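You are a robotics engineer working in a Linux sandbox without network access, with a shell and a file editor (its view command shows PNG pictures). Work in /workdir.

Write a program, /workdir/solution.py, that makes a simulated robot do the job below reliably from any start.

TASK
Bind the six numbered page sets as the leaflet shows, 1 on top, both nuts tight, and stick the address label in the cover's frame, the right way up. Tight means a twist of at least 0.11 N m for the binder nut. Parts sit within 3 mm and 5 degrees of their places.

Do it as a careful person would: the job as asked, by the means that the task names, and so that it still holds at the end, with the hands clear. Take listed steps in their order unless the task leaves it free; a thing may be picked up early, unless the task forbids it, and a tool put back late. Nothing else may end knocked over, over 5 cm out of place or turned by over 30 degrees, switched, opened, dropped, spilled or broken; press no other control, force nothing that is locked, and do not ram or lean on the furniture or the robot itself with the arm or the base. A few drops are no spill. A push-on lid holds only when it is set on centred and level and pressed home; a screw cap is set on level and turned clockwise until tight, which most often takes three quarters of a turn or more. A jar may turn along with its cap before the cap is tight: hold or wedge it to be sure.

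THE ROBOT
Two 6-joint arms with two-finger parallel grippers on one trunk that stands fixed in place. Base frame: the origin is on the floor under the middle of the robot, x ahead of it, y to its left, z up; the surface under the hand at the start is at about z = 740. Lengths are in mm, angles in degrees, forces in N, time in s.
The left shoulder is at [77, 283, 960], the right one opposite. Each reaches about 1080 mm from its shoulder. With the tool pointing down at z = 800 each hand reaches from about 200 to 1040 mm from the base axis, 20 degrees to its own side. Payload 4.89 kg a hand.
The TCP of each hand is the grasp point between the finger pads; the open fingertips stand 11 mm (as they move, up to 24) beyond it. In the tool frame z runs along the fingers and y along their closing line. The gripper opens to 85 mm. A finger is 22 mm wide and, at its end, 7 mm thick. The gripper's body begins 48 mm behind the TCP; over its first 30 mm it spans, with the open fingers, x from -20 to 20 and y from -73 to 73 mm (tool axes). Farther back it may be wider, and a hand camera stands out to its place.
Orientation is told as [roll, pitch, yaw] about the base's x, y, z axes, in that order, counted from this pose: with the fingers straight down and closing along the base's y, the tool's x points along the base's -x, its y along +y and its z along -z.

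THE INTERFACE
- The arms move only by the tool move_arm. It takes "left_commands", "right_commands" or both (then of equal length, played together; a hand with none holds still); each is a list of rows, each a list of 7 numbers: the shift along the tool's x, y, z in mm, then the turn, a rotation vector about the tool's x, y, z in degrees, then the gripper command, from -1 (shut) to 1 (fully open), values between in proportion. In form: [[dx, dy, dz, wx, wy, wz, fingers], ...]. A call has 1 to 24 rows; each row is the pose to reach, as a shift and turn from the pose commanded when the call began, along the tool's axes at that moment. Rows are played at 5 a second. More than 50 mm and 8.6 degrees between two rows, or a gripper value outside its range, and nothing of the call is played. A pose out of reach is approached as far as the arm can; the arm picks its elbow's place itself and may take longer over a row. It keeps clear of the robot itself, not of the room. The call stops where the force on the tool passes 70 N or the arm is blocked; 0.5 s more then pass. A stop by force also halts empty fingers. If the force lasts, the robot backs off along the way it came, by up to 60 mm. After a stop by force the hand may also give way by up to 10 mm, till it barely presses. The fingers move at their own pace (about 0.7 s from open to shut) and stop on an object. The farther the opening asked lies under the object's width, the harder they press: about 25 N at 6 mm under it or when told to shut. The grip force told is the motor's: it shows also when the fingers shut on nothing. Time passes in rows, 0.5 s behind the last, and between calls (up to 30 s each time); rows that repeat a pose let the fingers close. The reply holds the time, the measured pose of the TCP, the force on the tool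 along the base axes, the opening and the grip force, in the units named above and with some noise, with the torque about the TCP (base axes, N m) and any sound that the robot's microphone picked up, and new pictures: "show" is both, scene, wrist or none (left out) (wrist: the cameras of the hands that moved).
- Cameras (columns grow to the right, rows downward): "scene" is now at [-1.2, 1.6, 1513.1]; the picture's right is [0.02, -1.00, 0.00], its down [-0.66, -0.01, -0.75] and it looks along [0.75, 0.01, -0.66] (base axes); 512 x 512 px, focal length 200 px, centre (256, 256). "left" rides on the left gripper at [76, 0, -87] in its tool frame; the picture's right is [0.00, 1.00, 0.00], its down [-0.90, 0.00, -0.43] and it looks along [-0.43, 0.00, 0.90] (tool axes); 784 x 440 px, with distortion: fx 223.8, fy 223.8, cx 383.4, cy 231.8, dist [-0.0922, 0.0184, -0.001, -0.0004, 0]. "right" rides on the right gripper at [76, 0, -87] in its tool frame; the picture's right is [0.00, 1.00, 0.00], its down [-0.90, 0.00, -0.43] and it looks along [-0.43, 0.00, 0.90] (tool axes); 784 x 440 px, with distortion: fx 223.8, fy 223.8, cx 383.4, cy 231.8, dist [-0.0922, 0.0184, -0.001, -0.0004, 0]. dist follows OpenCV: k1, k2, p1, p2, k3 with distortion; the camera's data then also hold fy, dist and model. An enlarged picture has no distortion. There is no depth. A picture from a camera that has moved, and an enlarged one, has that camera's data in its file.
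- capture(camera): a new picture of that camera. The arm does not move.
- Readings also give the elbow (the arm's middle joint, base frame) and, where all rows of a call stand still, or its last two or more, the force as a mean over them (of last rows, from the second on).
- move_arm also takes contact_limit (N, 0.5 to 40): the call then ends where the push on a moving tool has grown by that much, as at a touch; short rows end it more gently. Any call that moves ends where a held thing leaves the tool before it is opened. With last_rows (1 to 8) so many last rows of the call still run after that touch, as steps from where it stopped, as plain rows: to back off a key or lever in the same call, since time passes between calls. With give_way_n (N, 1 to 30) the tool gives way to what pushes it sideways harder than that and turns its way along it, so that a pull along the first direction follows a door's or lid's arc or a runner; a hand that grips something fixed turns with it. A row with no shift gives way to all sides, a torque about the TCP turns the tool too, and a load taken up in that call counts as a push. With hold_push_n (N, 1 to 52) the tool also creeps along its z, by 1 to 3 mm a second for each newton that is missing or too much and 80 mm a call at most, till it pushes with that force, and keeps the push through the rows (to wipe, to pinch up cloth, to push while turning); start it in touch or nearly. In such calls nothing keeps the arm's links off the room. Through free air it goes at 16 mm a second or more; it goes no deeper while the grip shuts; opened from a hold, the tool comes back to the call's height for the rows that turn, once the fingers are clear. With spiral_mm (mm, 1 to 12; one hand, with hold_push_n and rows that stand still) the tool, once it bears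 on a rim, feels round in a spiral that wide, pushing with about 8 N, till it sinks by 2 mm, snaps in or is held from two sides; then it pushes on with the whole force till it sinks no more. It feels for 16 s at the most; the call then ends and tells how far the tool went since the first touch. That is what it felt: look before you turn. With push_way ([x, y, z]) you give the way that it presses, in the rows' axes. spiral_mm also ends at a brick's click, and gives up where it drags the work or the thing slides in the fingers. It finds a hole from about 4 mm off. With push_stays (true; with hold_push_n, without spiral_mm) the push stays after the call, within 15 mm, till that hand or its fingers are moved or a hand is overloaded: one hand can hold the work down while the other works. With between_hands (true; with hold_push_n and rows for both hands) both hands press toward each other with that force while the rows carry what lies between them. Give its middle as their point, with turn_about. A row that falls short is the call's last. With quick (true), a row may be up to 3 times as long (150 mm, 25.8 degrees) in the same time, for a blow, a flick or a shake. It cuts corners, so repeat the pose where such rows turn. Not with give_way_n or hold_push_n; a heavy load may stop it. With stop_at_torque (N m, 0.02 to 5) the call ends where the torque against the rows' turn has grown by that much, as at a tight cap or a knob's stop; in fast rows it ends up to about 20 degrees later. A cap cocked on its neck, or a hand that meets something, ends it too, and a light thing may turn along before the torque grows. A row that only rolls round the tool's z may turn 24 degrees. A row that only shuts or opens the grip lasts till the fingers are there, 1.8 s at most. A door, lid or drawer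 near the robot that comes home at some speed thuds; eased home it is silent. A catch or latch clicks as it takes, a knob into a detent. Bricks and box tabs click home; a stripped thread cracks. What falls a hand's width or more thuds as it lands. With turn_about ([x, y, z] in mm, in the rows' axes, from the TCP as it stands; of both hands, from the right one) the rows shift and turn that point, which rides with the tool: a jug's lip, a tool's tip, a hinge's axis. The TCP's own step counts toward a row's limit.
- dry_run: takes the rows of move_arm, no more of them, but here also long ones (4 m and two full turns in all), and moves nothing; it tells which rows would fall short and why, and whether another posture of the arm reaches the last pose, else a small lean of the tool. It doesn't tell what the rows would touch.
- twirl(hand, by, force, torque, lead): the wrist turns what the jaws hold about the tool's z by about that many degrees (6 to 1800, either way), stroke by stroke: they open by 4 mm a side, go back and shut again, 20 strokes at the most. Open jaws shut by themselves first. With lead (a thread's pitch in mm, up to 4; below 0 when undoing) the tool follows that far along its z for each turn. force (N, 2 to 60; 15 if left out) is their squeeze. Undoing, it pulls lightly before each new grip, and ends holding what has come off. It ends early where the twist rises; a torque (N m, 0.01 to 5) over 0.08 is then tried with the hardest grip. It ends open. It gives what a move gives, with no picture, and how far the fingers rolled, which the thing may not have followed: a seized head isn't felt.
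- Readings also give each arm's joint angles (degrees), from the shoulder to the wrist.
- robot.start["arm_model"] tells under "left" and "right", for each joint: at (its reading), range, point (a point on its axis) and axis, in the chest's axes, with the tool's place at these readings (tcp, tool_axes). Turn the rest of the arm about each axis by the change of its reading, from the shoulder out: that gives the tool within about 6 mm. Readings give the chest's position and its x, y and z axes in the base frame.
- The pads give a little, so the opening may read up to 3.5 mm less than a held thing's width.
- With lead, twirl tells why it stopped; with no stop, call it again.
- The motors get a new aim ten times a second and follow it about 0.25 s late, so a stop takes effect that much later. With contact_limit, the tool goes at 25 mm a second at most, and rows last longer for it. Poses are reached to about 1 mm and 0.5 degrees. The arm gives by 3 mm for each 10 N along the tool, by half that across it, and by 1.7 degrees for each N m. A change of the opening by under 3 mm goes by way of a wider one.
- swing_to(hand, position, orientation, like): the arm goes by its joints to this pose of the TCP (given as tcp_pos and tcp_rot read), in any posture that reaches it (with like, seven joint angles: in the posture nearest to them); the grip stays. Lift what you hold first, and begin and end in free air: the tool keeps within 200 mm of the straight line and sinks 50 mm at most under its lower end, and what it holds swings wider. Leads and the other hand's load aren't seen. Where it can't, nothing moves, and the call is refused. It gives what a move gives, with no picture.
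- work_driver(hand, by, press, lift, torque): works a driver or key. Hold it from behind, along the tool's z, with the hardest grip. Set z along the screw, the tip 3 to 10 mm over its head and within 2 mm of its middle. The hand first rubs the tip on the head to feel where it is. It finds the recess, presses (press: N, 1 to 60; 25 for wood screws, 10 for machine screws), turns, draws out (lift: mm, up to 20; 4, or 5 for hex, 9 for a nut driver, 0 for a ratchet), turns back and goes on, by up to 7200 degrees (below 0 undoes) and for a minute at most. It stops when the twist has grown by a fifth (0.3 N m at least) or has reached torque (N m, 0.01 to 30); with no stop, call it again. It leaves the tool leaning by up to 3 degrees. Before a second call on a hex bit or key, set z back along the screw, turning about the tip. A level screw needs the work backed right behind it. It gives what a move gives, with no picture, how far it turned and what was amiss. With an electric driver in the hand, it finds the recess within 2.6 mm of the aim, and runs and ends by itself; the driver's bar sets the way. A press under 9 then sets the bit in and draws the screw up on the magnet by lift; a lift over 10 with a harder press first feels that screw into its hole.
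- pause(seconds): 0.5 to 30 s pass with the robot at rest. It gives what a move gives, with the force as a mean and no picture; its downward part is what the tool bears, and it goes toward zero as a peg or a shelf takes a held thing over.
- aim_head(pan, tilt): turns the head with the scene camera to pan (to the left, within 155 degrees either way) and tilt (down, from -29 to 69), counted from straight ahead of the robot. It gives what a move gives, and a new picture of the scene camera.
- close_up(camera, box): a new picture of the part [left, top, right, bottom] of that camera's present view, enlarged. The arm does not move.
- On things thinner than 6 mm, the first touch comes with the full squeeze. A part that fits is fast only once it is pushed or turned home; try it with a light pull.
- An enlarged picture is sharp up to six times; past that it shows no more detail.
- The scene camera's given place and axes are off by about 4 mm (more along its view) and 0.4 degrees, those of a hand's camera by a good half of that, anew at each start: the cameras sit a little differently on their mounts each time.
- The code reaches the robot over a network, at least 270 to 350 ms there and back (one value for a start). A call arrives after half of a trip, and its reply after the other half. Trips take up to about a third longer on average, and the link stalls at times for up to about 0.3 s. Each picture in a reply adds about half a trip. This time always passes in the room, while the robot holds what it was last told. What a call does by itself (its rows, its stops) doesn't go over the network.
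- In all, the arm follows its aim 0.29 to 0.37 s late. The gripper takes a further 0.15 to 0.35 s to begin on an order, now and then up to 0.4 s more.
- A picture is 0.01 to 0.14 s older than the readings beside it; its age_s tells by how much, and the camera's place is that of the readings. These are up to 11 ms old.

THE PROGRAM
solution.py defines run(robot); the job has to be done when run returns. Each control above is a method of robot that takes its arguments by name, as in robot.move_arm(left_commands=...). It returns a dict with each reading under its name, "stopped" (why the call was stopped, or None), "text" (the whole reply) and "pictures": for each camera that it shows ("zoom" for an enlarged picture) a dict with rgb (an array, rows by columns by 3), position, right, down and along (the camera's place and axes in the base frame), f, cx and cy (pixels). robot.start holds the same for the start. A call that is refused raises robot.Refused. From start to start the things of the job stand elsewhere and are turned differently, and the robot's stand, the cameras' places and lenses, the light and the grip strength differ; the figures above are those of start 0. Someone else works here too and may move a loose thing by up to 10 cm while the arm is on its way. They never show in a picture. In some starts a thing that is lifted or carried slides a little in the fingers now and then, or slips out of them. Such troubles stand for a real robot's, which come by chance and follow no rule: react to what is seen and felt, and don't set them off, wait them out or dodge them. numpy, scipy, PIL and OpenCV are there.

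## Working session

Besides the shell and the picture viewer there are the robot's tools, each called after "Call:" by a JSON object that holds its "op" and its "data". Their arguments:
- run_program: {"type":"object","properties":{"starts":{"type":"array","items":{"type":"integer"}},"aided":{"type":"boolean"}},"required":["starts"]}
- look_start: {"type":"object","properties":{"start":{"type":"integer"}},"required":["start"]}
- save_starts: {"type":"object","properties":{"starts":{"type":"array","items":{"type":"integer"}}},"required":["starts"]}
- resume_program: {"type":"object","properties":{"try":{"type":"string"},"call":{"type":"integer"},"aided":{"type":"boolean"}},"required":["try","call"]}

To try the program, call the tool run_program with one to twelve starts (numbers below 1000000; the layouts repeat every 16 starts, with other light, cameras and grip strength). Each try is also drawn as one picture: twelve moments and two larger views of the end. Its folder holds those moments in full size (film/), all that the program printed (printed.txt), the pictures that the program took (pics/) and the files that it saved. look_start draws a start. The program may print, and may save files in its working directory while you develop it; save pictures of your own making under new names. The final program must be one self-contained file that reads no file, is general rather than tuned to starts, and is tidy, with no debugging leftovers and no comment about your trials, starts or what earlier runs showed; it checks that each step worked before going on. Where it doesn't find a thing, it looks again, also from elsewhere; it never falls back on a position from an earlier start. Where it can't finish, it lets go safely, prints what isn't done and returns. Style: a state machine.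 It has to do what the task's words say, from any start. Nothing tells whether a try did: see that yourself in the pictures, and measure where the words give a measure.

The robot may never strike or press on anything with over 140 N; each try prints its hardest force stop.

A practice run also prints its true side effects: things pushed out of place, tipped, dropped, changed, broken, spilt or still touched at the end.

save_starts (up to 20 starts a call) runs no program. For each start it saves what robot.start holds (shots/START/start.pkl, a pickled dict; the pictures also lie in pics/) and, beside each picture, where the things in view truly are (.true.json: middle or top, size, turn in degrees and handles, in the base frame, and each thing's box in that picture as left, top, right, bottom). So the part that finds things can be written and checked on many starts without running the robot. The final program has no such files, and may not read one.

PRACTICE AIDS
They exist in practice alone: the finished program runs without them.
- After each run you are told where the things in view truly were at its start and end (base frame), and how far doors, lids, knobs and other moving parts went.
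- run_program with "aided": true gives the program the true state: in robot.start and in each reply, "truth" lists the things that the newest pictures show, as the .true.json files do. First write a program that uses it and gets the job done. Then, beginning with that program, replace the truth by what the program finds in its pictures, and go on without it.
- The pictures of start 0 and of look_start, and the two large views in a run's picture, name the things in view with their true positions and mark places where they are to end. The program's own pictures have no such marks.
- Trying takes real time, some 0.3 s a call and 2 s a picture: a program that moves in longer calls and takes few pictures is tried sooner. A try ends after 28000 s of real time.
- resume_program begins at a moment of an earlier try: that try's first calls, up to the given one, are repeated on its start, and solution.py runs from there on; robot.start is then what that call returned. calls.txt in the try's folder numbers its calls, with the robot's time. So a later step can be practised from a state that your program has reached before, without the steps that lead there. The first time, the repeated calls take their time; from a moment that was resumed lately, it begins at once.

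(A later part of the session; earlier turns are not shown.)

Call:
{"op": "run_program", "data": {"starts": [250,257,251,252,254,255,260,261], "aided": true}}

```text
start 250: the program ran to its end; ended at 915 s after 493 calls; force stops 0; side effects: none; picture: runs/056_start250/film.png
truly, at the start (base frame, mm): red page set middle [755.0, 90.0, 839.0], turned -90.0 degrees; orange page set middle [857.0, 90.0, 851.0], turned -90.0 degrees; yellow page set middle [687.0, 90.0, 831.0], turned -90.0 degrees; green page set middle [823.0, 90.0, 847.0], turned -90.0 degrees; blue page set middle [721.0, 90.0, 835.0], turned -90.0 degrees; purple page set middle [789.0, 90.0, 843.0], turned -90.0 degrees; front cover middle [891.0, 90.0, 846.0], turned -90.0 degrees; address label middle [743.0, -595.0, 815.0], turned -75.0 degrees; clamp bar middle [931.0, -78.0, 744.0], turned 104.0 degrees; binder nut middle [843.0, -450.0, 746.0], turned -95.0 degrees; binder nut middle [765.0, -377.0, 746.0], turned 75.0 degrees; post binder middle [810.0, -200.0, 818.0], turned -90.0 degrees; label feeder middle [790.0, -582.0, 777.0], turned -75.0 degrees
truly, at the end (base frame, mm): red page set middle [800.0, -200.0, 816.0], turned -90.0 degrees; orange page set middle [800.0, -201.0, 814.0], turned -90.0 degrees; yellow page set middle [800.0, -201.0, 811.0], turned -90.0 degrees; green page set middle [800.0, -201.0, 809.0], turned -90.0 degrees; blue page set middle [800.0, -201.0, 807.0], turned -90.0 degrees; purple page set middle [800.0, -200.0, 804.0], turned -90.0 degrees; front cover middle [809.0, -200.0, 818.0], turned -90.0 degrees; address label middle [743.0, -595.0, 815.0], turned -75.0 degrees; clamp bar middle [871.0, -199.0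, 824.0], turned -90.0 degrees; binder nut middle [843.0, -450.0, 746.0], turned -95.0 degrees; binder nut middle [765.0, -377.0, 746.0], turned 75.0 degrees
pick_nut: the nut has been moved
pick_nut: the nut has been moved
pick_nut: the nut has been moved
pick_nut: the nut has been moved
pick_nut: the nut has been moved
pick_nut: the nut has been moved
pick_nut: the nut has been moved
pick_nut: the nut has been moved
pick_nut: the nut has been moved
pick_nut: the nut has been moved
pick_nut: the nut has been moved
pick_nut: the nut has been moved
pick_nut: the nut has been moved
pick_nut: the nut has been moved
Not done: nut, nut, label

start 257: the program ran to its end; ended at 1179 s after 537 calls; force stops 0; side effects: none; picture: runs/056_start257/film.png
truly, at the start (base frame, mm): red page set middle [805.0, 390.0, 839.0], turned -90.0 degrees; orange page set middle [907.0, 390.0, 851.0], turned -90.0 degrees; yellow page set middle [737.0, 390.0, 831.0], turned -90.0 degrees; green page set middle [873.0, 390.0, 847.0], turned -90.0 degrees; blue page set middle [771.0, 390.0, 835.0], turned -90.0 degrees; purple page set middle [839.0, 390.0, 843.0], turned -90.0 degrees; front cover middle [941.0, 390.0, 846.0], turned -90.0 degrees; address label middle [835.0, -320.0, 815.0], turned -69.0 degrees; clamp bar middle [1001.0, 57.0, 744.0], turned 109.0 degrees; binder nut middle [751.0, -171.0, 746.0], turned -49.0 degrees; binder nut middle [740.0, -16.0, 746.0], turned -126.0 degrees; post binder middle [860.0, 100.0, 818.0], turned -90.0 degrees
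truly, at the end (base frame, mm): red page set middle [850.0, 100.0, 816.0], turned -90.0 degrees; orange page set middle [849.0, 100.0, 814.0], turned -90.0 degrees; yellow page set middle [850.0, 100.0, 811.0], turned -90.0 degrees; green page set middle [850.0, 100.0, 809.0], turned -90.0 degrees; blue page set middle [849.0, 99.0, 807.0], turned -90.0 degrees; purple page set middle [849.0, 101.0, 804.0], turned -90.0 degrees; front cover middle [858.0, 100.0, 818.0], turned -90.0 degrees; address label middle [835.0, -320.0, 815.0], turned -69.0 degrees; clamp bar middle [921.0, 100.0, 824.0], turned 90.0 degrees; binder nut middle [751.0, -171.0, 746.0], turned -49.0 degrees; binder nut middle [740.0, -16.0, 746.0], turned -126.0 degrees
pick_nut: the nut has been moved
pick_nut: the nut has been moved
pick_nut: the nut has been moved
pick_nut: the nut has been moved
pick_nut: the nut has been moved
pick_nut: the nut has been moved
pick_nut: the nut has been moved
pick_nut: the nut has been moved
pick_nut: the nut has been moved
pick_nut: the nut has been moved
pick_nut: the nut has been moved
pick_nut: the nut has been moved
pick_nut: the nut has been moved
pick_nut: the nut has been moved
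Not done: nut, nut, label

start 251: the program ran to its end; ended at 882 s after 479 calls; force stops 0; side effects: none; picture: runs/056_start251/film.png
truly, at the start (base frame, mm): red page set middle [805.0, 240.0, 839.0], turned -90.0 degrees; orange page set middle [907.0, 240.0, 851.0], turned -90.0 degrees; yellow page set middle [737.0, 240.0, 831.0], turned -90.0 degrees; green page set middle [873.0, 240.0, 847.0], turned -90.0 degrees; blue page set middle [771.0, 240.0, 835.0], turned -90.0 degrees; purple page set middle [839.0, 240.0, 843.0], turned -90.0 degrees; front cover middle [941.0, 240.0, 846.0], turned -90.0 degrees; address label middle [751.0, -423.0, 815.0], turned -68.0 degrees; clamp bar middle [940.0, -258.0, 744.0], turned -20.0 degrees; binder nut middle [722.0, -149.0, 746.0], turned -34.0 degrees; binder nut middle [788.0, -271.0, 746.0], turned 89.0 degrees; post binder middle [860.0, -50.0, 818.0], turned -90.0 degrees
truly, at the end (base frame, mm): red page set middle [851.0, -50.0, 816.0], turned -90.0 degrees; orange page set middle [851.0, -50.0, 814.0], turned -90.0 degrees; yellow page set middle [851.0, -50.0, 811.0], turned -90.0 degrees; green page set middle [851.0, -51.0, 809.0], turned -90.0 degrees; blue page set middle [851.0, -51.0, 807.0], turned -90.0 degrees; purple page set middle [851.0, -51.0, 804.0], turned -90.0 degrees; front cover middle [859.0, -51.0, 818.0], turned -90.0 degrees; address label middle [751.0, -423.0, 815.0], turned -68.0 degrees; clamp bar middle [922.0, -51.0, 824.0], turned 90.0 degrees; binder nut middle [722.0, -149.0, 746.0], turned -34.0 degrees; binder nut middle [788.0, -271.0, 746.0], turned 89.0 degrees
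pick_sheet: stopped in row 8 (left hand): the held thing left the tool; the commanded pose is now the measured one
The part has slipped out of the fingers.
pick_nut: the nut has been moved
pick_nut: the nut has been moved
pick_nut: the nut has been moved
pick_nut: the nut has been moved
pick_nut: the nut has been moved
pick_nut: the nut has been moved
pick_nut: the nut has been moved
pick_nut: the nut has been moved
pick_nut: the nut has been moved
pick_nut: the nut has been moved
pick_nut: the nut has been moved
pick_nut: the nut has been moved
pick_nut: the nut has been moved
pick_nut: the nut has been moved
Not done: nut, nut, label

start 252: the program ran to its end; ended at 898 s after 475 calls; force stops 0; side effects: none; picture: runs/056_start252/film.png
truly, at the start (base frame, mm): red page set middle [755.0, 340.0, 839.0], turned -90.0 degrees; orange page set middle [857.0, 340.0, 851.0], turned -90.0 degrees; yellow page set middle [687.0, 340.0, 831.0], turned -90.0 degrees; green page set middle [823.0, 340.0, 847.0], turned -90.0 degrees; blue page set middle [721.0, 340.0, 835.0], turned -90.0 degrees; purple page set middle [789.0, 340.0, 843.0], turned -90.0 degrees; front cover middle [891.0, 340.0, 846.0], turned -90.0 degrees; address label middle [876.0, -253.0, 815.0], turned -89.0 degrees; clamp bar middle [752.0, -115.0, 744.0], turned 1.0 degrees; binder nut middle [832.0, -223.0, 746.0], turned 29.0 degrees; binder nut middle [715.0, -287.0, 746.0], turned 124.0 degrees; post binder middle [810.0, 50.0, 818.0], turned -90.0 degrees
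truly, at the end (base frame, mm): red page set middle [799.0, 49.0, 816.0], turned -90.0 degrees; orange page set middle [799.0, 49.0, 814.0], turned -90.0 degrees; yellow page set middle [800.0, 49.0, 811.0], turned -90.0 degrees; green page set middle [800.0, 50.0, 809.0], turned -90.0 degrees; blue page set middle [799.0, 50.0, 807.0], turned -90.0 degrees; purple page set middle [800.0, 50.0, 804.0], turned -90.0 degrees; front cover middle [809.0, 49.0, 818.0], turned -90.0 degrees; address label middle [876.0, -253.0, 815.0], turned -89.0 degrees; clamp bar middle [871.0, 50.0, 824.0], turned 90.0 degrees; binder nut middle [832.0, -223.0, 746.0], turned 29.0 degrees; binder nut middle [715.0, -287.0, 746.0], turned 124.0 degrees
pick_nut: the nut has been moved
pick_nut: the nut has been moved
pick_nut: the nut has been moved
pick_nut: the nut has been moved
pick_nut: the nut has been moved
pick_nut: the nut has been moved
pick_nut: the nut has been moved
pick_nut: the nut has been moved
pick_nut: the nut has been moved
pick_nut: the nut has been moved
pick_nut: the nut has been moved
pick_nut: the nut has been moved
pick_nut: the nut has been moved
pick_nut: the nut has been moved
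Not done: nut, nut, label

start 254: the program ran to its end; ended at 923 s after 494 calls; force stops 0; side effects: none; picture: runs/056_start254/film.png
truly, at the start (base frame, mm): red page set middle [805.0, 190.0, 839.0], turned -90.0 degrees; orange page set middle [907.0, 190.0, 851.0], turned -90.0 degrees; yellow page set middle [737.0, 190.0, 831.0], turned -90.0 degrees; green page set middle [873.0, 190.0, 847.0], turned -90.0 degrees; blue page set middle [771.0, 190.0, 835.0], turned -90.0 degrees; purple page set middle [839.0, 190.0, 843.0], turned -90.0 degrees; front cover middle [941.0, 190.0, 846.0], turned -90.0 degrees; address label middle [724.0, -498.0, 815.0], turned -78.0 degrees; clamp bar middle [945.0, -340.0, 744.0], turned 67.0 degrees; binder nut middle [702.0, -345.0, 746.0], turned 89.0 degrees; binder nut middle [806.0, -264.0, 746.0], turned -93.0 degrees; label feeder middle [771.0, -488.0, 777.0], turned -78.0 degrees; post binder middle [860.0, -100.0, 818.0], turned -90.0 degrees
truly, at the end (base frame, mm): red page set middle [848.0, -100.0, 816.0], turned -90.0 degrees; orange page set middle [848.0, -100.0, 814.0], turned -90.0 degrees; yellow page set middle [848.0, -100.0, 811.0], turned -90.0 degrees; green page set middle [848.0, -101.0, 809.0], turned -90.0 degrees; blue page set middle [848.0, -100.0, 807.0], turned -90.0 degrees; purple page set middle [848.0, -101.0, 804.0], turned -90.0 degrees; front cover middle [856.0, -101.0, 818.0], turned -90.0 degrees; address label middle [724.0, -498.0, 815.0], turned -78.0 degrees; clamp bar middle [919.0, -101.0, 824.0], turned 90.0 degrees; binder nut middle [702.0, -345.0, 746.0], turned 89.0 degrees; binder nut middle [806.0, -264.0, 746.0],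 turned -93.0 degrees
pick_bar: the clamp bar has been moved
pick_nut: the nut has been moved
pick_nut: the nut has been moved
pick_nut: the nut has been moved
pick_nut: the nut has been moved
pick_nut: the nut has been moved
pick_nut: the nut has been moved
pick_nut: the nut has been moved
pick_nut: the nut has been moved
pick_nut: the nut has been moved
pick_nut: the nut has been moved
pick_nut: the nut has been moved
pick_nut: the nut has been moved
pick_nut: the nut has been moved
pick_nut: the nut has been moved
Not done: nut, nut, label

start 255: the program ran to its end; ended at 870 s after 466 calls; force stops 0; side effects: none; picture: runs/056_start255/film.png
truly, at the start (base frame, mm): red page set middle [755.0, 190.0, 839.0], turned -90.0 degrees; orange page set middle [857.0, 190.0, 851.0], turned -90.0 degrees; yellow page set middle [687.0, 190.0, 831.0], turned -90.0 degrees; green page set middle [823.0, 190.0, 847.0], turned -90.0 degrees; blue page set middle [721.0, 190.0, 835.0], turned -90.0 degrees; purple page set middle [789.0, 190.0, 843.0], turned -90.0 degrees; front cover middle [891.0, 190.0, 846.0], turned -90.0 degrees; address label middle [846.0, -418.0, 815.0], turned -75.0 degrees; clamp bar middle [707.0, -574.0, 744.0], turned -107.0 degrees; binder nut middle [771.0, -440.0, 746.0], turned -177.0 degrees; binder nut middle [771.0, -379.0, 746.0], turned 120.0 degrees; post binder middle [810.0, -100.0, 818.0], turned -90.0 degrees
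truly, at the end (base frame, mm): red page set middle [799.0, -101.0, 816.0], turned -88.0 degrees; orange page set middle [800.0, -101.0, 814.0], turned -88.0 degrees; yellow page set middle [800.0, -101.0, 811.0], turned -90.0 degrees; green page set middle [800.0, -101.0, 809.0], turned -90.0 degrees; blue page set middle [800.0, -101.0, 807.0], turned -89.0 degrees; purple page set middle [800.0, -101.0, 804.0], turned -89.0 degrees; front cover middle [808.0, -101.0, 818.0], turned -88.0 degrees; address label middle [846.0, -418.0, 815.0], turned -75.0 degrees; clamp bar middle [870.0, -99.0, 824.0], turned -88.0 degrees; binder nut middle [771.0, -440.0, 746.0], turned -177.0 degrees; binder nut middle [771.0, -379.0, 746.0], turned 120.0 degrees
pick_nut: the nut has been moved
pick_nut: the nut has been moved
pick_nut: the nut has been moved
pick_nut: the nut has been moved
pick_nut: the nut has been moved
pick_nut: the nut has been moved
pick_nut: the nut has been moved
pick_nut: the nut has been moved
pick_nut: the nut has been moved
pick_nut: the nut has been moved
pick_nut: the nut has been moved
pick_nut: the nut has been moved
pick_nut: the nut has been moved
pick_nut: the nut has been moved
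Not done: nut, nut, label

start 260: the program ran to its end; ended at 886 s after 470 calls; force stops 0; side effects: none; picture: runs/056_start260/film.png
truly, at the start (base frame, mm): red page set middle [755.0, 290.0, 839.0], turned -90.0 degrees; orange page set middle [857.0, 290.0, 851.0], turned -90.0 degrees; yellow page set middle [687.0, 290.0, 831.0], turned -90.0 degrees; green page set middle [823.0, 290.0, 847.0], turned -90.0 degrees; blue page set middle [721.0, 290.0, 835.0], turned -90.0 degrees; purple page set middle [789.0, 290.0, 843.0], turned -90.0 degrees; front cover middle [891.0, 290.0, 846.0], turned -90.0 degrees; address label middle [872.0, -302.0, 815.0], turned -59.0 degrees; clamp bar middle [772.0, -367.0, 744.0], turned -105.0 degrees; binder nut middle [679.0, -270.0, 746.0], turned 58.0 degrees; binder nut middle [678.0, -109.0, 746.0], turned 84.0 degrees; post binder middle [810.0, 0.0, 818.0], turned -90.0 degrees; label feeder middle [914.0, -277.0, 777.0], turned -59.0 degrees
truly, at the end (base frame, mm): red page set middle [798.0, -1.0, 816.0], turned -89.0 degrees; orange page set middle [798.0, -1.0, 814.0], turned -89.0 degrees; yellow page set middle [798.0, 0.0, 811.0], turned -90.0 degrees; green page set middle [798.0, 0.0, 809.0], turned -90.0 degrees; blue page set middle [798.0, 0.0, 807.0], turned -90.0 degrees; purple page set middle [798.0, -1.0, 804.0], turned -90.0 degrees; front cover middle [807.0, -1.0, 818.0], turned -89.0 degrees; address label middle [872.0, -302.0, 815.0], turned -59.0 degrees; clamp bar middle [868.0, -1.0, 824.0], turned -90.0 degrees; binder nut middle [679.0, -270.0, 746.0], turned 58.0 degrees; binder nut middle [678.0, -109.0, 746.0], turned 84.0 degrees
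pick_nut: the nut has been moved
pick_nut: the nut has been moved
pick_nut: the nut has been moved
pick_nut: the nut has been moved
pick_nut: the nut has been moved
pick_nut: the nut has been moved
pick_nut: the nut has been moved
pick_nut: the nut has been moved
pick_nut: the nut has been moved
pick_nut: the nut has been moved
pick_nut: the nut has been moved
pick_nut: the nut has been moved
pick_nut: the nut has been moved
pick_nut: the nut has been moved
Not done: nut, nut, label

start 261: the program ran to its end; ended at 833 s after 465 calls; force stops 0; side effects: none; picture: runs/056_start261/film.png
truly, at the start (base frame, mm): red page set middle [755.0, 290.0, 839.0], turned -90.0 degrees; orange page set middle [857.0, 290.0, 851.0], turned -90.0 degrees; yellow page set middle [687.0, 290.0, 831.0], turned -90.0 degrees; green page set middle [823.0, 290.0, 847.0], turned -90.0 degrees; blue page set middle [721.0, 290.0, 835.0], turned -90.0 degrees; purple page set middle [789.0, 290.0, 843.0], turned -90.0 degrees; front cover middle [891.0, 290.0, 846.0], turned -90.0 degrees; address label middle [889.0, -350.0, 815.0], turned -112.0 degrees; clamp bar middle [840.0, -222.0, 744.0], turned -5.0 degrees; binder nut middle [714.0, -103.0, 746.0], turned -109.0 degrees; binder nut middle [653.0, -236.0, 746.0], turned 125.0 degrees; post binder middle [810.0, 0.0, 818.0], turned -90.0 degrees
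truly, at the end (base frame, mm): red page set middle [799.0, 0.0, 816.0], turned -90.0 degrees; orange page set middle [800.0, 0.0, 814.0], turned -90.0 degrees; yellow page set middle [799.0, 0.0, 811.0], turned -90.0 degrees; green page set middle [799.0, 0.0, 809.0], turned -90.0 degrees; blue page set middle [798.0, -1.0, 807.0], turned -90.0 degrees; purple page set middle [799.0, -1.0, 804.0], turned -90.0 degrees; front cover middle [808.0, 0.0, 818.0], turned -90.0 degrees; address label middle [889.0, -350.0, 815.0], turned -112.0 degrees; clamp bar middle [871.0, 0.0, 824.0], turned 90.0 degrees; binder nut middle [714.0, -103.0, 746.0], turned -109.0 degrees; binder nut middle [653.0, -236.0, 746.0], turned 125.0 degrees
pick_nut: the nut has been moved
pick_nut: the nut has been moved
pick_nut: the nut has been moved
pick_nut: the nut has been moved
pick_nut: the nut has been moved
pick_nut: the nut has been moved
pick_nut: the nut has been moved
pick_nut: the nut has been moved
pick_nut: the nut has been moved
pick_nut: the nut has been moved
pick_nut: the nut has been moved
pick_nut: the nut has been moved
pick_nut: the nut has been moved
pick_nut: the nut has been moved
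Not done: nut, nut, label
```

```bash
cd /workdir; cp dev/final_052.py solution.py
```

```text
(no output)
```

```bash
cd /workdir; ls; ls runs | tail -20; wc -l src/*; grep -E "# (on cover|nut|found|tip)" runs/056_start250/log.txt | head -40
```

```text
dev
final.sh
mk.sh
pics
runs
shots
solution.py
src
start0
052_start254
052_start255
052_start256
052_start257
052_start258
052_start259
052_start260
052_start261
053_start250
053_start257
054_start250
055_start250
056_start250
056_start251
056_start252
056_start254
056_start255
056_start257
056_start260
056_start261
  254 src/a_base.py
  332 src/b_vision.py
  230 src/c_rig.py
  879 src/d_job.py
   61 src/z_dev.py
 1756 total
   # tip 2.412 [ 0.32 -0.71  0.  ]
   # tip 2.601 [0.35 0.47 0.  ]
   # tip 3.024 [ 0.27 -1.81  0.  ]
   # tip 3.4 [-0.1  -0.06  0.  ]
   # tip 3.287 [ 0.09 -0.45  0.  ]
   # tip 3.403 [-0.07  0.15  0.  ]
   # tip 4.269 [-4.43  2.2   0.  ]
   # tip 3.059 [-0.04  0.14  0.  ]
   # tip 2.836 [-1.14  1.92  0.  ]
   # tip 3.541 [ 0.25 -0.14  0.  ]
   # tip 4.299 [-0.55  1.05  0.  ]
   # tip 3.889 [ 0.03 -0.36  0.  ]
   # tip 4.095 [-0.01 -0.13  0.  ]
   # tip 3.706 [0.26 0.09 0.  ]
   # tip 2.259 [0.14 0.03 0.  ]
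   # tip 2.178 [0.17 0.01 0.  ]
   # tip 3.074 [ 0.26 -0.01  0.  ]
   # tip 2.969 [-0.07 -0.03  0.  ]
   # tip 2.373 [-0.03  0.02  0.  ]
   # tip 2.043 [ 0.27 -0.21  0.  ]
   # tip 3.369 [ 0.19 -0.02  0.  ]
   # tip 3.061 [-0.06 -0.05  0.  ]
   # tip 2.004 [0.08 0.09 0.  ]
   # tip 1.934 [-0.42 -0.47  0.  ]
   # tip 3.156 [ 0.02 -0.01  0.  ]
   # tip 2.404 [ 0.26 -0.    0.  ]
   # tip 2.117 [0.18 0.54 0.  ]
   # tip 2.03 [ 0.06 -0.46  0.  ]
   # tip 2.971 [0.02 0.05 0.  ]
   # tip 2.678 [ 0.11 -0.14  0.  ]
   # tip 2.099 [-0.06  0.    0.  ]
   # tip 2.159 [-0.05 -0.49  0.  ]
   # tip 3.089 [0.   0.07 0.  ]
   # tip 2.846 [ 0.09 -0.17  0.  ]
   # tip 2.272 [-0.06  0.41  0.  ]
   # tip 2.037 [ 0.08 -0.46  0.  ]
   # tip 3.401 [ 0.13 -0.06  0.  ]
   # tip 3.031 [-0.04 -0.1   0.  ]
   # tip 3.034 [-0.04 -0.15  0.  ]
   # tip 2.407 [ 0.29 -0.05  0.  ]
```

```bash
cd /workdir; cat src/a_base.py src/b_vision.py
```

```text
"""Bind six numbered page sets in a post binder and stick the address label on its cover.

Lengths are in mm, angles in degrees, forces in N and torques in N m, all in the base frame.
"""
import itertools
import math
from collections import Counter, namedtuple

import cv2
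import numpy as np
from scipy.optimize import least_squares
from scipy.spatial.transform import Rotation

X, Y, Z = np.eye(3)
LEFT, RIGHT = "left", "right"

# The robot.
SHOULDER = {LEFT: np.array([60.0, 420.0, 960.0]), RIGHT: np.array([60.0, -420.0, 960.0])}
WRIST_ASIDE = {LEFT: -134.0, RIGHT: 134.0}
ARM_LENGTH = 817.0
ARM_FOLDED = 290.0
SPIN_LIMIT = 171.0
FINGERS_DOWN = np.diag([-1.0, 1.0, -1.0])
FINGERTIP = 23.5                    # beyond the TCP, with the fingers nearly shut
CAMERA_AT = np.array([76.0, 0.0, -87.0])
CAMERA_AXES = np.array([[0.0, -0.9026, -0.4305], [1.0, 0.0, 0.0], [0.0, -0.4305, 0.9026]])
WATCHING = (-150, 240, 30)          # spin, distance and least tilt of a hand that watches the posts

# Heights at the workplace, and the parts' sizes.
TABLE = 740.0
TABLE_EDGE = 272.0                  # in front of the posts
BACK_COVER = 802.0
POST_RIM = 834.3                    # where a post's rounded tip begins
POST_TOP = 836.0
POST_BEHIND = 62.0                  # from the binder's middle
POST_ASIDE = 40.0
SHEET_THICK = 2.45
SHEET_DEPTH = 148.0
HOLE_INSET = 12.0
COVER_TOP = 819.3
FRAME_AHEAD = 78.0                  # from the posts
SLOT_PITCH, SLOT_RISE, FIRST_SLOT_TOP = 34.0, 4.0, 896.0
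TAB_HEIGHT = 18.0
BAR_THICK, BAR_WIDTH = 9.0, 18.0
NUT_THICK, NUT_WIDTH = 13.0, 23.5
NUT_START = 833.0                   # a nut's underside where the thread begins
THREAD_PITCH = 0.8
LABEL_ON_FEEDER = 816.0
TIGHT = 0.11                        # the twist asked for
WELL_TIGHT = 0.16                   # the twist aimed at, as far as the grip bears it

# The sheets in the leaflet's order. Colours are the log ratios red/green and blue/green
# and the log brightness over the table's.
Sheet = namedtuple("Sheet", "name tab_aside colour")
SHEETS = (
    Sheet("page set 6", -87.5, (0.20, 0.27, 0.55)),
    Sheet("page set 5", -52.5, (-0.21, 0.20, 0.55)),
    Sheet("page set 4", -17.5, (-0.22, -0.32, 0.45)),
    Sheet("page set 3", 17.5, (0.10, -0.63, 0.45)),
    Sheet("page set 2", 52.5, (0.31, -0.53, 0.40)),
    Sheet("page set 1", 87.5, (0.52, -0.11, 0.25)),
    Sheet("front cover", None, (-0.20, 0.27, -0.45)),
)


class Setback(Exception):
    """A step did not work out."""


# ---------------------------------------------------------------- geometry

def vec(*values):
    return np.array(values, float)


def norm(vector):
    return float(np.linalg.norm(vector))


def unit(vector):
    return vector / norm(vector)


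def turn(axis, degrees):
    return Rotation.from_rotvec(axis * math.radians(degrees)).as_matrix()


def turn_vector(matrix):
    return np.degrees(Rotation.from_matrix(matrix).as_rotvec())


def bearing(vector):
    return math.degrees(math.atan2(vector[1], vector[0]))


def stages(start, end, size):
    """Even steps of at most a size that lead from start to end."""
    return list(np.linspace(start, end, math.ceil(abs(end - start) / size) + 1)[1:])


def polyline(corners, step=20.0):
    return [point for a, b in zip(corners, corners[1:]) for point in np.linspace(a, b, int(norm(b - a) / step) + 2)]


class Pose(namedtuple("Pose", "p R")):
    """A position and the three axes, as columns, of a hand or a thing."""

    def __matmul__(self, other):
        return Pose(self.p + self.R @ other.p, self.R @ other.R)

    def inverse(self):
        return Pose(-self.R.T @ self.p, self.R.T)

    def at(self, *local):
        return self.p + self.R @ local

    def moved(self, shift):
        return Pose(self.p + shift, self.R)

    def toward(self, goal, share):
        return Pose(self.p + share * (goal.p - self.p), self.R @ turn(turn_vector(self.R.T @ goal.R), share))

    def at_height(self, z):
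        return self.moved((z - self.p[2]) * Z)

    @property
    def yaw(self):
        return bearing(self.R[:, 0])


def level(x=0.0, y=0.0, z=0.0, yaw=0.0):
    return Pose(vec(x, y, z), turn(Z, yaw))


def tool_axes(heading, tilt, spin):
    """Fingers tilted from straight down toward heading; spin 0 puts the camera on the underside."""
    return turn(Z, heading) @ turn(Y, -tilt) @ turn(Z, spin) @ FINGERS_DOWN


def other(hand):
    return LEFT if hand == RIGHT else RIGHT


def outward(hand, point):
    return bearing(point - SHOULDER[hand])


def posture(hand, pose):
    """The reach that the arm has to spare at a pose, its last joint's angle and where its forearm ends."""
    wrist = pose.at(0, 0, -242) - SHOULDER[hand]
    aside = WRIST_ASIDE[hand]
    swing = math.atan2(wrist[1], wrist[0]) - math.asin(aside / max(norm(wrist[:2]), 200))
    across = vec(-math.sin(swing), math.cos(swing), 0)
    link = unit(np.cross(across, pose.R[:, 2]))
    forearm = wrist + 100 * link - aside * across
    return ARM_LENGTH - norm(forearm), -bearing(pose.R.T @ link), SHOULDER[hand] + forearm


def reachable(hand, pose, spare=4.0):
    reach, spin, _ = posture(hand, pose)
    return spare <= reach <= ARM_LENGTH - ARM_FOLDED and abs(spin) <= SPIN_LIMIT


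def within_reach(hand, pose):
    """The pose, drawn toward the shoulder as far as the arm needs."""
    inward = -turn(Z, outward(hand, pose.p)) @ X
    for _ in range(4):
        pose = pose.moved(inward * max(0.0, 10 - posture(hand, pose)[0]))
    return pose


def between(hand, start, end, step=45.0):
    """Rows from start to end, going the way round that the last joint allows."""
    spin_a, spin_b = posture(hand, start)[1], posture(hand, end)[1]
    unspun = start.R @ turn(Z, -spin_a)
    swing = turn_vector(unspun.T @ end.R @ turn(Z, -spin_b))
    angle = norm(swing + (spin_b - spin_a) * Z)
    count = max(1, math.ceil(norm(end.p - start.p) / step), math.ceil(angle / 8.3))
    return [Pose(start.p + (end.p - start.p) * t,
                 unspun @ turn(swing, t) @ turn(Z, spin_a + (spin_b - spin_a) * t))
            for t in np.arange(1, count + 1) / count]


def route(hand, start, ways, step=45.0):
    return [row for a, b in zip([start, *ways], ways) for row in between(hand, a, b, step)]


def hand_spheres(opening):
    """The hand's shape as rows of x, y, z and radius in the tool frame."""
    pad = opening / 2
    knuckle = vec(pad + 25, -27 - pad ** 2 / 140)
    elbow = vec(55.5 + pad / 4, -63.5 - pad / 2)
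    finger = [(x, pad + 4, z, 4) for x in (-7, 7) for z in (19, 8, -3)]
    finger += [(x, y, z, 7) for x in (-7, 7) for y, z in ((pad + 9, -16), knuckle, (knuckle + elbow) / 2, elbow)]
    finger.append((0, 22, -62, 22))
    body = [(0, 0, z, 42) for z in range(-105, -280, -35)] + [(81, 0, -97, 31), (48, 0, -110, 22)]
    return np.array(finger + [(x, -y, z, r) for x, y, z, r in finger] + body, float)


class Box(namedtuple("Box", "pose half")):
    """An obstacle."""

    def gap(self, centres, radii):
        beyond = np.abs((centres - self.pose.p) @ self.pose.R) - self.half
        distance = np.linalg.norm(beyond.clip(0), axis=1) + beyond.max(axis=1).clip(None, 0)
        return float((distance - radii).min())


def block(pose, back, front, aside, top, bottom=TABLE):
    """An upright obstacle, measured from a pose."""
    middle = (pose @ level((back + front) / 2)).at_height((bottom + top) / 2)
    return Box(middle, vec((back - front) / 2, aside, (top - bottom) / 2))


def clearance(poses, spheres, boxes):
    """The smallest gap between a hand at these poses and the obstacles or the table."""
    centres = np.vstack([pose.p + spheres[:, :3] @ pose.R.T for pose in poses])
    radii = np.tile(spheres[:, 3], len(poses))
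    over_table = (centres[:, 2] - radii - TABLE)[radii > 10].min(initial=99)
    return min([over_table] + [box.gap(centres, radii) for box in boxes])


def pinch(tilt, spin):
    """The hand's pose for holding a flat part, counted from the middle of the part's underside."""
    axes = tool_axes(0, tilt, spin)
    tip = vec(min(6, tilt / 4), 0, 1.8 + 11 * math.sin(math.radians(tilt)))
    return Pose(tip - FINGERTIP * axes[:, 2], axes)


def rolling(point, heading, tilt):
    """The hand's pose for rolling a nut over about a point between the fingertips."""
    axes = tool_axes(heading, tilt, 0)
    return Pose(point - (FINGERTIP - 4.5) * axes[:, 2], axes)


def label_grip(tilt):
    """The hand's pose for holding the label by its near right corner, counted from the label's middle."""
    axes = tool_axes(0, tilt, 90)
    return Pose(vec(-11.3, -45.5, -0.7) - 30 * axes[:, 2], axes)


def pressing(point, axes):
    """The hand's pose with the lowest edge of its shut fingertips at a point."""
    lowest = -np.sign(axes[2].round(2)) * (11, 7, 0) + FINGERTIP * Z
    return Pose(point - axes @ lowest, axes)


def corridor(hand, pose, way=Z):
    """Poses that lead from a grasp into free air: first along a way, then up."""
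    out = pose.moved(55 * way / way[2])
    higher = [within_reach(hand, out.at_height(pose.p[2] + rise)) for rise in (105, 150)]
    return [pose, pose.moved(20 * way), within_reach(hand, out), *higher]


# ---------------------------------------------------------------- pictures

class Picture:
    """An undistorted picture as white-balanced log colours, with its camera's pose."""

    def __init__(self, data, camera, usual):
        self.camera = camera
        self.focal, self.centre = data["f"], vec(data["cx"], data["cy"])
        colours = log_colours(data)
        cast = (usual[2] - usual[0]) / 2
        self.colours = colours - np.float32([-cast, 0, cast]) - table_colour(colours, usual).mean()

    def flat(self, plane, a, b):
        """The colours at the points a, b of a plane, and whether the picture shows them."""
        points = plane.p + a[..., None] * plane.R[:, 0] + b[..., None] * plane.R[:, 1]
        local = (points - self.camera.p) @ self.camera.R
        pixels = self.centre - 0.5 + self.focal * local[..., :2] / local[..., 2:].clip(1)
        shown = ((pixels >= 0) & (pixels < self.colours.shape[1::-1])).all(axis=-1)
        colours = cv2.remap(self.colours, pixels.clip(-9, 9999).astype(np.float32), None,
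                            cv2.INTER_LINEAR, borderMode=cv2.BORDER_REPLICATE)
        return colours, shown

    def ray(self, point, origin, normal):
        """Where the line of sight through a point meets another plane."""
        way = point - self.camera.p
        return self.camera.p + way * ((origin - self.camera.p) @ normal) / (way @ normal)


def log_colours(data):
    return np.log(data["rgb"].astype(np.float32) + 10)


def table_like(colours):
    green = colours[..., 1] - (colours[..., 0] + colours[..., 2]) / 2
    return ((green - 0.06) / 0.1).clip(0, 1)


def table_colour(colours, usual=np.float32([4.2, 4.4, 4.2])):
    """The colour of the dark green table in a picture, or the usual one if too little of it shows."""
    table = colours[(table_like(colours) > 0.9) & (colours[..., 1] < usual[1] + 0.35)]
    return np.median(table, axis=0) if len(table) > 500 else usual


def untinted(colours):
    return ((0.35 - np.abs(colours[..., 2] - colours[..., 0])) / 0.2).clip(0, 1)


def pale_on_table(colours, res):
    table = table_like(colours)
    return (1 - table) * untinted(colours) * (colours[..., 0] / 0.35).clip(0, 1) - table


def grey_on_table(colours, res):
    table = table_like(colours)
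    return (1 - table) * untinted(colours) - table


def grey_on_cover(colours, res):
    return 2 * (1 - table_like(colours)) * untinted(colours) - 1


def bright(colours, res):
    return (colours[..., 0] / 0.5 - 0.3).clip(0, 1)


def blue_on_orange(colours, res):
    return (colours[..., 2] - colours[..., 0]).clip(-0.5, 0.4)


def redness(colours, res):
    return colours[..., 0]


def spots(colours, res):
    """How much each point differs from the surface around it."""
    coded = (colours * 70 + 128).clip(0, 255).astype(np.uint8)
    around = (cv2.medianBlur(coded, int(7.5 / res) * 2 + 1) - np.float32(127.5)) / 70
    return np.linalg.norm(cv2.GaussianBlur(colours, (0, 0), 1) - around, axis=-1).clip(0, 0.4) / 0.4


def edges(colours, res):
    """The direction of the edges, as the cosine and sine of twice its angle; shadows count less."""
    tints = cv2.GaussianBlur(colours - 0.85 * colours.mean(axis=-1, keepdims=True), (0, 0), 1.3)
    along_b, along_a = np.gradient(tints, res, axis=(0, 1))
    doubled = ((along_a + 1j * along_b) ** 2).sum(axis=-1)
    strength = cv2.GaussianBlur((along_a ** 2 + along_b ** 2).sum(axis=-1), (0, 0), 0.7 / res)
    return np.dstack([doubled.real, doubled.imag]) / (strength[..., None] + 0.001)


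def likeness(colours, colour):
    red = colours[..., 0] - colours[..., 1] - colour[0]
    blue = colours[..., 2] - colours[..., 1] - colour[1]
    bright = colours.mean(axis=-1) - colour[2]
    return np.exp(-(red ** 2 + blue ** 2) / 0.03 - bright ** 2 / 0.5)


def rim(distance, width):
    """Weights that compare a band inside an outline with a band outside it."""
    return -distance * np.exp(-distance ** 2 / (2 * width ** 2))


def rectangle(a, b, half_a, half_b):
    return np.maximum(np.abs(a) - half_a, np.abs(b) - half_b)


def island(distance, shore):
    """Weights that compare all of a thing with the ground around it, leaving out its sides."""
    return (distance < 0) - 1.0 * ((distance > shore) & (distance < shore + 10))


def leaflet_foot(a, b):
    return rim(rectangle(a - 100, b, 100, 210), 12) * (a < 60)


def round_edge(offset, radius, width):
    """Weights for the edges that run round a centre, from each point's offset as a complex number."""
    doubled = np.exp(2j * np.angle(offset) - (abs(offset) - radius) ** 2 / (2 * width ** 2))
    return np.dstack([doubled.real, doubled.imag])


def nut_profile(a, b):
    return rim(np.minimum(rectangle(a - 2, b, 4.5, 11.5), rectangle(a + 2.5, b, 4, 5.5)), 2)


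def frame_line(a, b):
    off = rectangle(a, b, 39.4, 56.4) / 1.2
    return (1 - off ** 2) * np.exp(-off ** 2 / 2)


# What to look for: a feature of the colours, weights over the thing's outline,
# half the size of that pattern, and the size of a cell.
Shape = namedtuple("Shape", "feature weights half res")
BINDER = Shape(blue_on_orange, lambda a, b: rim(rectangle(a, b, 76, 107), 5), (90, 120), 3.0)
LEAFLET = Shape(pale_on_table, leaflet_foot, (60, 240), 6.0)
BAR = Shape(pale_on_table, lambda a, b: island(rectangle(a, b, 73, 8), 8), (92, 27), 2.0)
NUT = Shape(grey_on_table, lambda a, b: island(np.hypot(a, b) - 11, 7), (29, 29), 2.0)
BAR_ON_COVER = Shape(redness, lambda a, b: rim(rectangle(a, b, 75, 9), 1.5), (80, 14), 0.7)
LABEL = Shape(bright, lambda a, b: island(rectangle(a, b, 33, 49), 3), (47, 63), 3.0)
LABEL_EDGES = Shape(redness, lambda a, b: rim(rectangle(a, b, 34, 50), 1.0), (37, 53), 0.4)
FRAME = Shape(redness, frame_line, (44, 61), 0.4)
HOLE_PAIR = Shape(spots, lambda a, b: rim(np.hypot(a, np.abs(b) - POST_ASIDE) - 3.4, 1.0), (7, 47), 0.5)
HOLE = Shape(spots, lambda a, b: rim(np.hypot(a, b) - 3.4, 0.35), (8, 8), 0.15)
NUT_HOLE = Shape(spots, lambda a, b: rim(np.hypot(a, b) - 3.0, 0.4), (8, 8), 0.15)
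NUT_OUTLINE = Shape(edges, lambda a, b: round_edge(a + 1j * b, 11.6, 0.4), (14, 14), 0.25)
NUT_COLLAR = Shape(edges, lambda a, b: round_edge(a + 1j * b, 6.0, 0.2), (9, 9), 0.2)
NUT_ON_RIM = Shape(grey_on_table, nut_profile, (12, 17), 0.5)

Hit = namedtuple("Hit", "score pose")


def against_ground(shape, place):
    """A shape as it stands out at a place, which is over the table or over the cover."""
    return shape._replace(feature=grey_on_cover) if place.p[2] > BACK_COVER else shape


def lying(sheet):
    """The shape of a sheet that lies flat, and so in brighter light than in the rack."""
    return Shape(lambda colours, res: likeness(colours, np.add(sheet.colour, (0, 0, 0.3))),
                 lambda a, b: rim(rectangle(a, b, SHEET_DEPTH / 2, 105.5), 2.5), (82, 113), 1.0)


def printed(picture, label):
    """The shape of the print on the label's far left part, as a picture shows it."""
    def weights(a, b):
        ink = picture.flat(label, a, b)[0][..., 0]
        part = rectangle(a - 14, b - 20, 19, 29) < 0
        return (ink - ink[part].mean()) * part

    return Shape(redness, weights, (36, 52), 0.4)


def grid(half, res):
    return np.meshgrid(*[np.arange(-n, n + 1) * res for n in np.ceil(np.array(half) / res)])


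def summit(scores):
    """The highest cell of a map, to a fraction of a cell, counted from the map's middle."""
    row, column = np.unravel_index(scores.argmax(), scores.shape)
    place = []
    for line, k in ((scores[row], column), (scores[:, column], row)):
        bend = line[k - 1] - 2 * line[k] + line[k + 1] if 0 < k < len(line) - 1 else 0
        place.append(k - (len(line) - 1) / 2 + ((line[k - 1] - line[k + 1]) / (2 * bend) if bend else 0))
    return vec(*place), (row, column)


def find(picture, shape, plane, reach, angles=(0,), count=1):
    """The best places for a shape that lies in a plane, within reach of the plane's origin."""
    half = np.max([np.abs(turn(Z, angle)[:2, :2]) @ shape.half for angle in angles], axis=0)
    colours, shown = picture.flat(plane, *grid(half + reach, shape.res))
    feature = shape.feature(colours, shape.res).astype(np.float32)
    feature[~shown] = np.median(feature)
    a, b = grid(half, shape.res)
    maps = []
    for angle in np.radians(angles):
        cos, sin = math.cos(angle), math.sin(angle)
        weights = shape.weights(a * cos + b * sin, b * cos - a * sin)
        weights /= np.where(weights > 0, weights.clip(0).sum(), (-weights).clip(0).sum())
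        maps.append(cv2.matchTemplate(feature, weights.astype(np.float32), cv2.TM_CCORR))
    best, which = np.max(maps, axis=0), np.argmax(maps, axis=0)
    hits = []
    for _ in range(count):
        place, cell = summit(best)
        hits.append(Hit(float(best[cell]), plane @ level(*place * shape.res, 0, angles[which[cell]])))
        cv2.circle(best, (int(cell[1]), int(cell[0])), int(min(shape.half) / shape.res), -1.0, -1)
    return hits


def span(limit, step):
    return np.arange(-limit, limit + step / 2, step)


def pair_pose(first, second, normal):
    """The pose midway between two holes or posts, with y from the first to the second."""
    along = unit(second - first)
    return Pose((first + second) / 2, np.column_stack([np.cross(along, normal), along, normal]))


def find_holes(picture, plane, reach, turned, sags=(0,)):
    """The pose of a part's two holes, which may sag below a plane, or None. Their spacing tells their distance."""
    hits = [find(picture, HOLE_PAIR, plane @ level(z=-sag), reach, span(turned, 1))[0] for sag in sags]
    rough = max(hits, key=lambda hit: hit.score).pose
    holes = [find(picture, HOLE, rough @ level(0, side * POST_ASIDE), 3.5)[0] for side in (-1, 1)]
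    scale = 2 * POST_ASIDE / norm(holes[1].pose.p - holes[0].pose.p)
    if min(hole.score for hole in holes) > 0.25 and abs(scale - 1) < 0.07:
        eye = picture.camera.p
        return pair_pose(*[eye + scale * (hole.pose.p - eye) for hole in holes], plane.R[:, 2])
    return None


def find_nut(picture, top):
    """How far a nut is tilted (0, 90 or 180), and its pose with x along a level axis; or None."""
    NOTE("nut scores", *[find(picture, shape, top.moved(rise * Z), 7, angles)[0].score for shape, rise, angles in ((NUT_COLLAR, 0, (0,)), (NUT_HOLE, 0, (0,)), (against_ground(NUT_ON_RIM, top), 4, span(180, 10)))])
    for tilt, shape, rise, angles, least in ((180, NUT_COLLAR, 0, (0,), 1.3), (0, NUT_HOLE, 0, (0,), 0.45),
                                             (90, against_ground(NUT_ON_RIM, top), 4, span(180, 10), 1.45)):
        hit = find(picture, shape, top.moved(rise * Z), 7, angles)[0]
        if hit.score > least:
            return tilt, hit.pose
    return None


def find_nut_on_post(picture, top):
    """The pose of the top of a nut that sits on a post, or None."""
    outline, hole = (find(picture, shape, top, 7)[0] for shape in (NUT_OUTLINE, NUT_HOLE))
    NOTE("nut on post", outline.score, hole.score, hole.pose.p - top.p, outline.pose.p - top.p)
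    return hole.pose if outline.score > 0.75 and hole.score > 0.4 else None


def tip_outline(picture, tip, width):
    """Weights for the edges of a post's upper end, as the camera sees it."""
    foot = complex(*tip.inverse().at(*picture.ray(tip.p - 6 * Z, tip.p, Z))[:2])

    def weights(a, b):
        share = ((a + 1j * b) / foot).real.clip(0, 1)
        return round_edge(a + 1j * b - share * foot, 2.5, width) * (share < 1)[..., None]

    return weights


def find_post_tip(picture, guess, reach):
    """The pose of a bare post's tip, or None."""
    tip = find(picture, Shape(edges, tip_outline(picture, guess, 0.15), (7, 7), 0.15), guess, reach)[0]
    NOTE("tip", tip.score, tip.pose.p - guess.p)
    return tip.pose if tip.score > 1.4 else None


def find_post_tips(picture, posts, reach):
    """The tips of the right and the left post, or None."""
    right, left = (tip_outline(picture, posts @ level(0, side * POST_ASIDE), 0.5) for side in (-1, 1))
    pair = Shape(edges, lambda a, b: right(a, b + POST_ASIDE) + left(a, b - POST_ASIDE), (8, 48), 0.3)
    rough = find(picture, pair, posts, reach, span(reach / 8, 0.5))[0].pose
    tips = [find_post_tip(picture, rough @ level(0, side * POST_ASIDE), reach / 2 - 1) for side in (-1, 1)]
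    if all(tips) and abs(norm(tips[1].p - tips[0].p) - 2 * POST_ASIDE) < 9:
        return [tip.p for tip in tips]
    return None


def tab_map(picture, rack, sheet, slot, a, b):
    """How well a sheet's tab, or the cover's upper edge, shows over a slot, were the rack shifted by a, b."""
    tab = sheet.tab_aside is not None
    height = FIRST_SLOT_TOP + slot * SLOT_RISE + (TAB_HEIGHT / 2 if tab else -6)
    plane = rack.at_height(height) @ level(slot * SLOT_PITCH, sheet.tab_aside if tab else 0)
    colours, shown = picture.flat(plane, a, b)
    match = np.float32(likeness(colours, sheet.colour) * shown)
    return cv2.GaussianBlur(match, (0, 0), 4, sigmaY=5, borderType=cv2.BORDER_CONSTANT)


def find_slot(picture, rack, sheet, slots):
    """The hindmost of these slots over which a sheet shows, or None."""
    NOTE("slots", slots, np.array([tab_map(picture, rack, sheet, slot, *grid((12, 14), 2.0)).max() for slot in slots]))
    a, b = grid((12, 14), 2.0)
    return max((slot for slot in slots if tab_map(picture, rack, sheet, slot, a, b).max() > 0.26), default=None)


def find_rack(picture, around, reach):
    """The pose of the rack's first slot and the slot of each sheet, read from the tabs; or None."""
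    res = 2.0
    a, b = grid(reach, res)
    maps = np.array([[tab_map(picture, around, sheet, slot, a, b) for slot in range(len(SHEETS))] for sheet in SHEETS])
    _, (row, column) = summit(np.log(maps.max(axis=1) + 0.02).sum(axis=0))
    scores = maps[:, :, row, column]
    slots = [int(slot) for slot in scores[:-1].argmax(axis=1)]
    slots += [slot for slot in range(len(SHEETS)) if slot not in slots]
    if len(slots) != len(SHEETS) or scores[range(len(SHEETS)), slots].min() < 0.12:
        return None
    near = np.hypot(a - a[row, column], b - b[row, column]) < 12
    model = np.array([(slot * SLOT_PITCH, sheet.tab_aside) for sheet, slot in zip(SHEETS[:-1], slots)])
    seen = model + [summit(maps[k, slot] * near)[0] * res for k, slot in enumerate(slots[:-1])]
    fit = least_squares(lambda v: (model @ turn(Z, v[2])[:2, :2].T + v[:2] - seen).ravel(),
                        [a[row, column], b[row, column], 0], loss="soft_l1").x
    return around @ level(fit[0], fit[1], 0, fit[2]), slots


def fit_mount(sightings, posts):
    """A hand camera's offset on its mount and the posts' pose from views of their tips, or None if these disagree."""
    def unpack(v):
        return Pose(v[:3], turn(v[3:6], 1)), posts @ level(v[6], v[7], 0, v[8])

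    def misfit(v):
        mount, true_posts = unpack(v)
        errors = []
        for camera, tips in sightings:
            true_camera = camera @ mount
            for side, tip in zip((-1, 1), tips):
                way = true_camera.R @ camera.R.T @ (tip - camera.p)
                seen = true_camera.p + way * (POST_RIM - true_camera.p[2]) / way[2]
                errors += list((seen - true_posts.at(0, side * POST_ASIDE, 0))[:2] / 0.15)
        return np.r_[errors, v[:3] / (2, 2, 4), v[3:6] / 0.25]

    fit = least_squares(misfit, np.zeros(9))
    return unpack(fit.x) if np.abs(fit.fun[:-6]).max() < 7 else None
```

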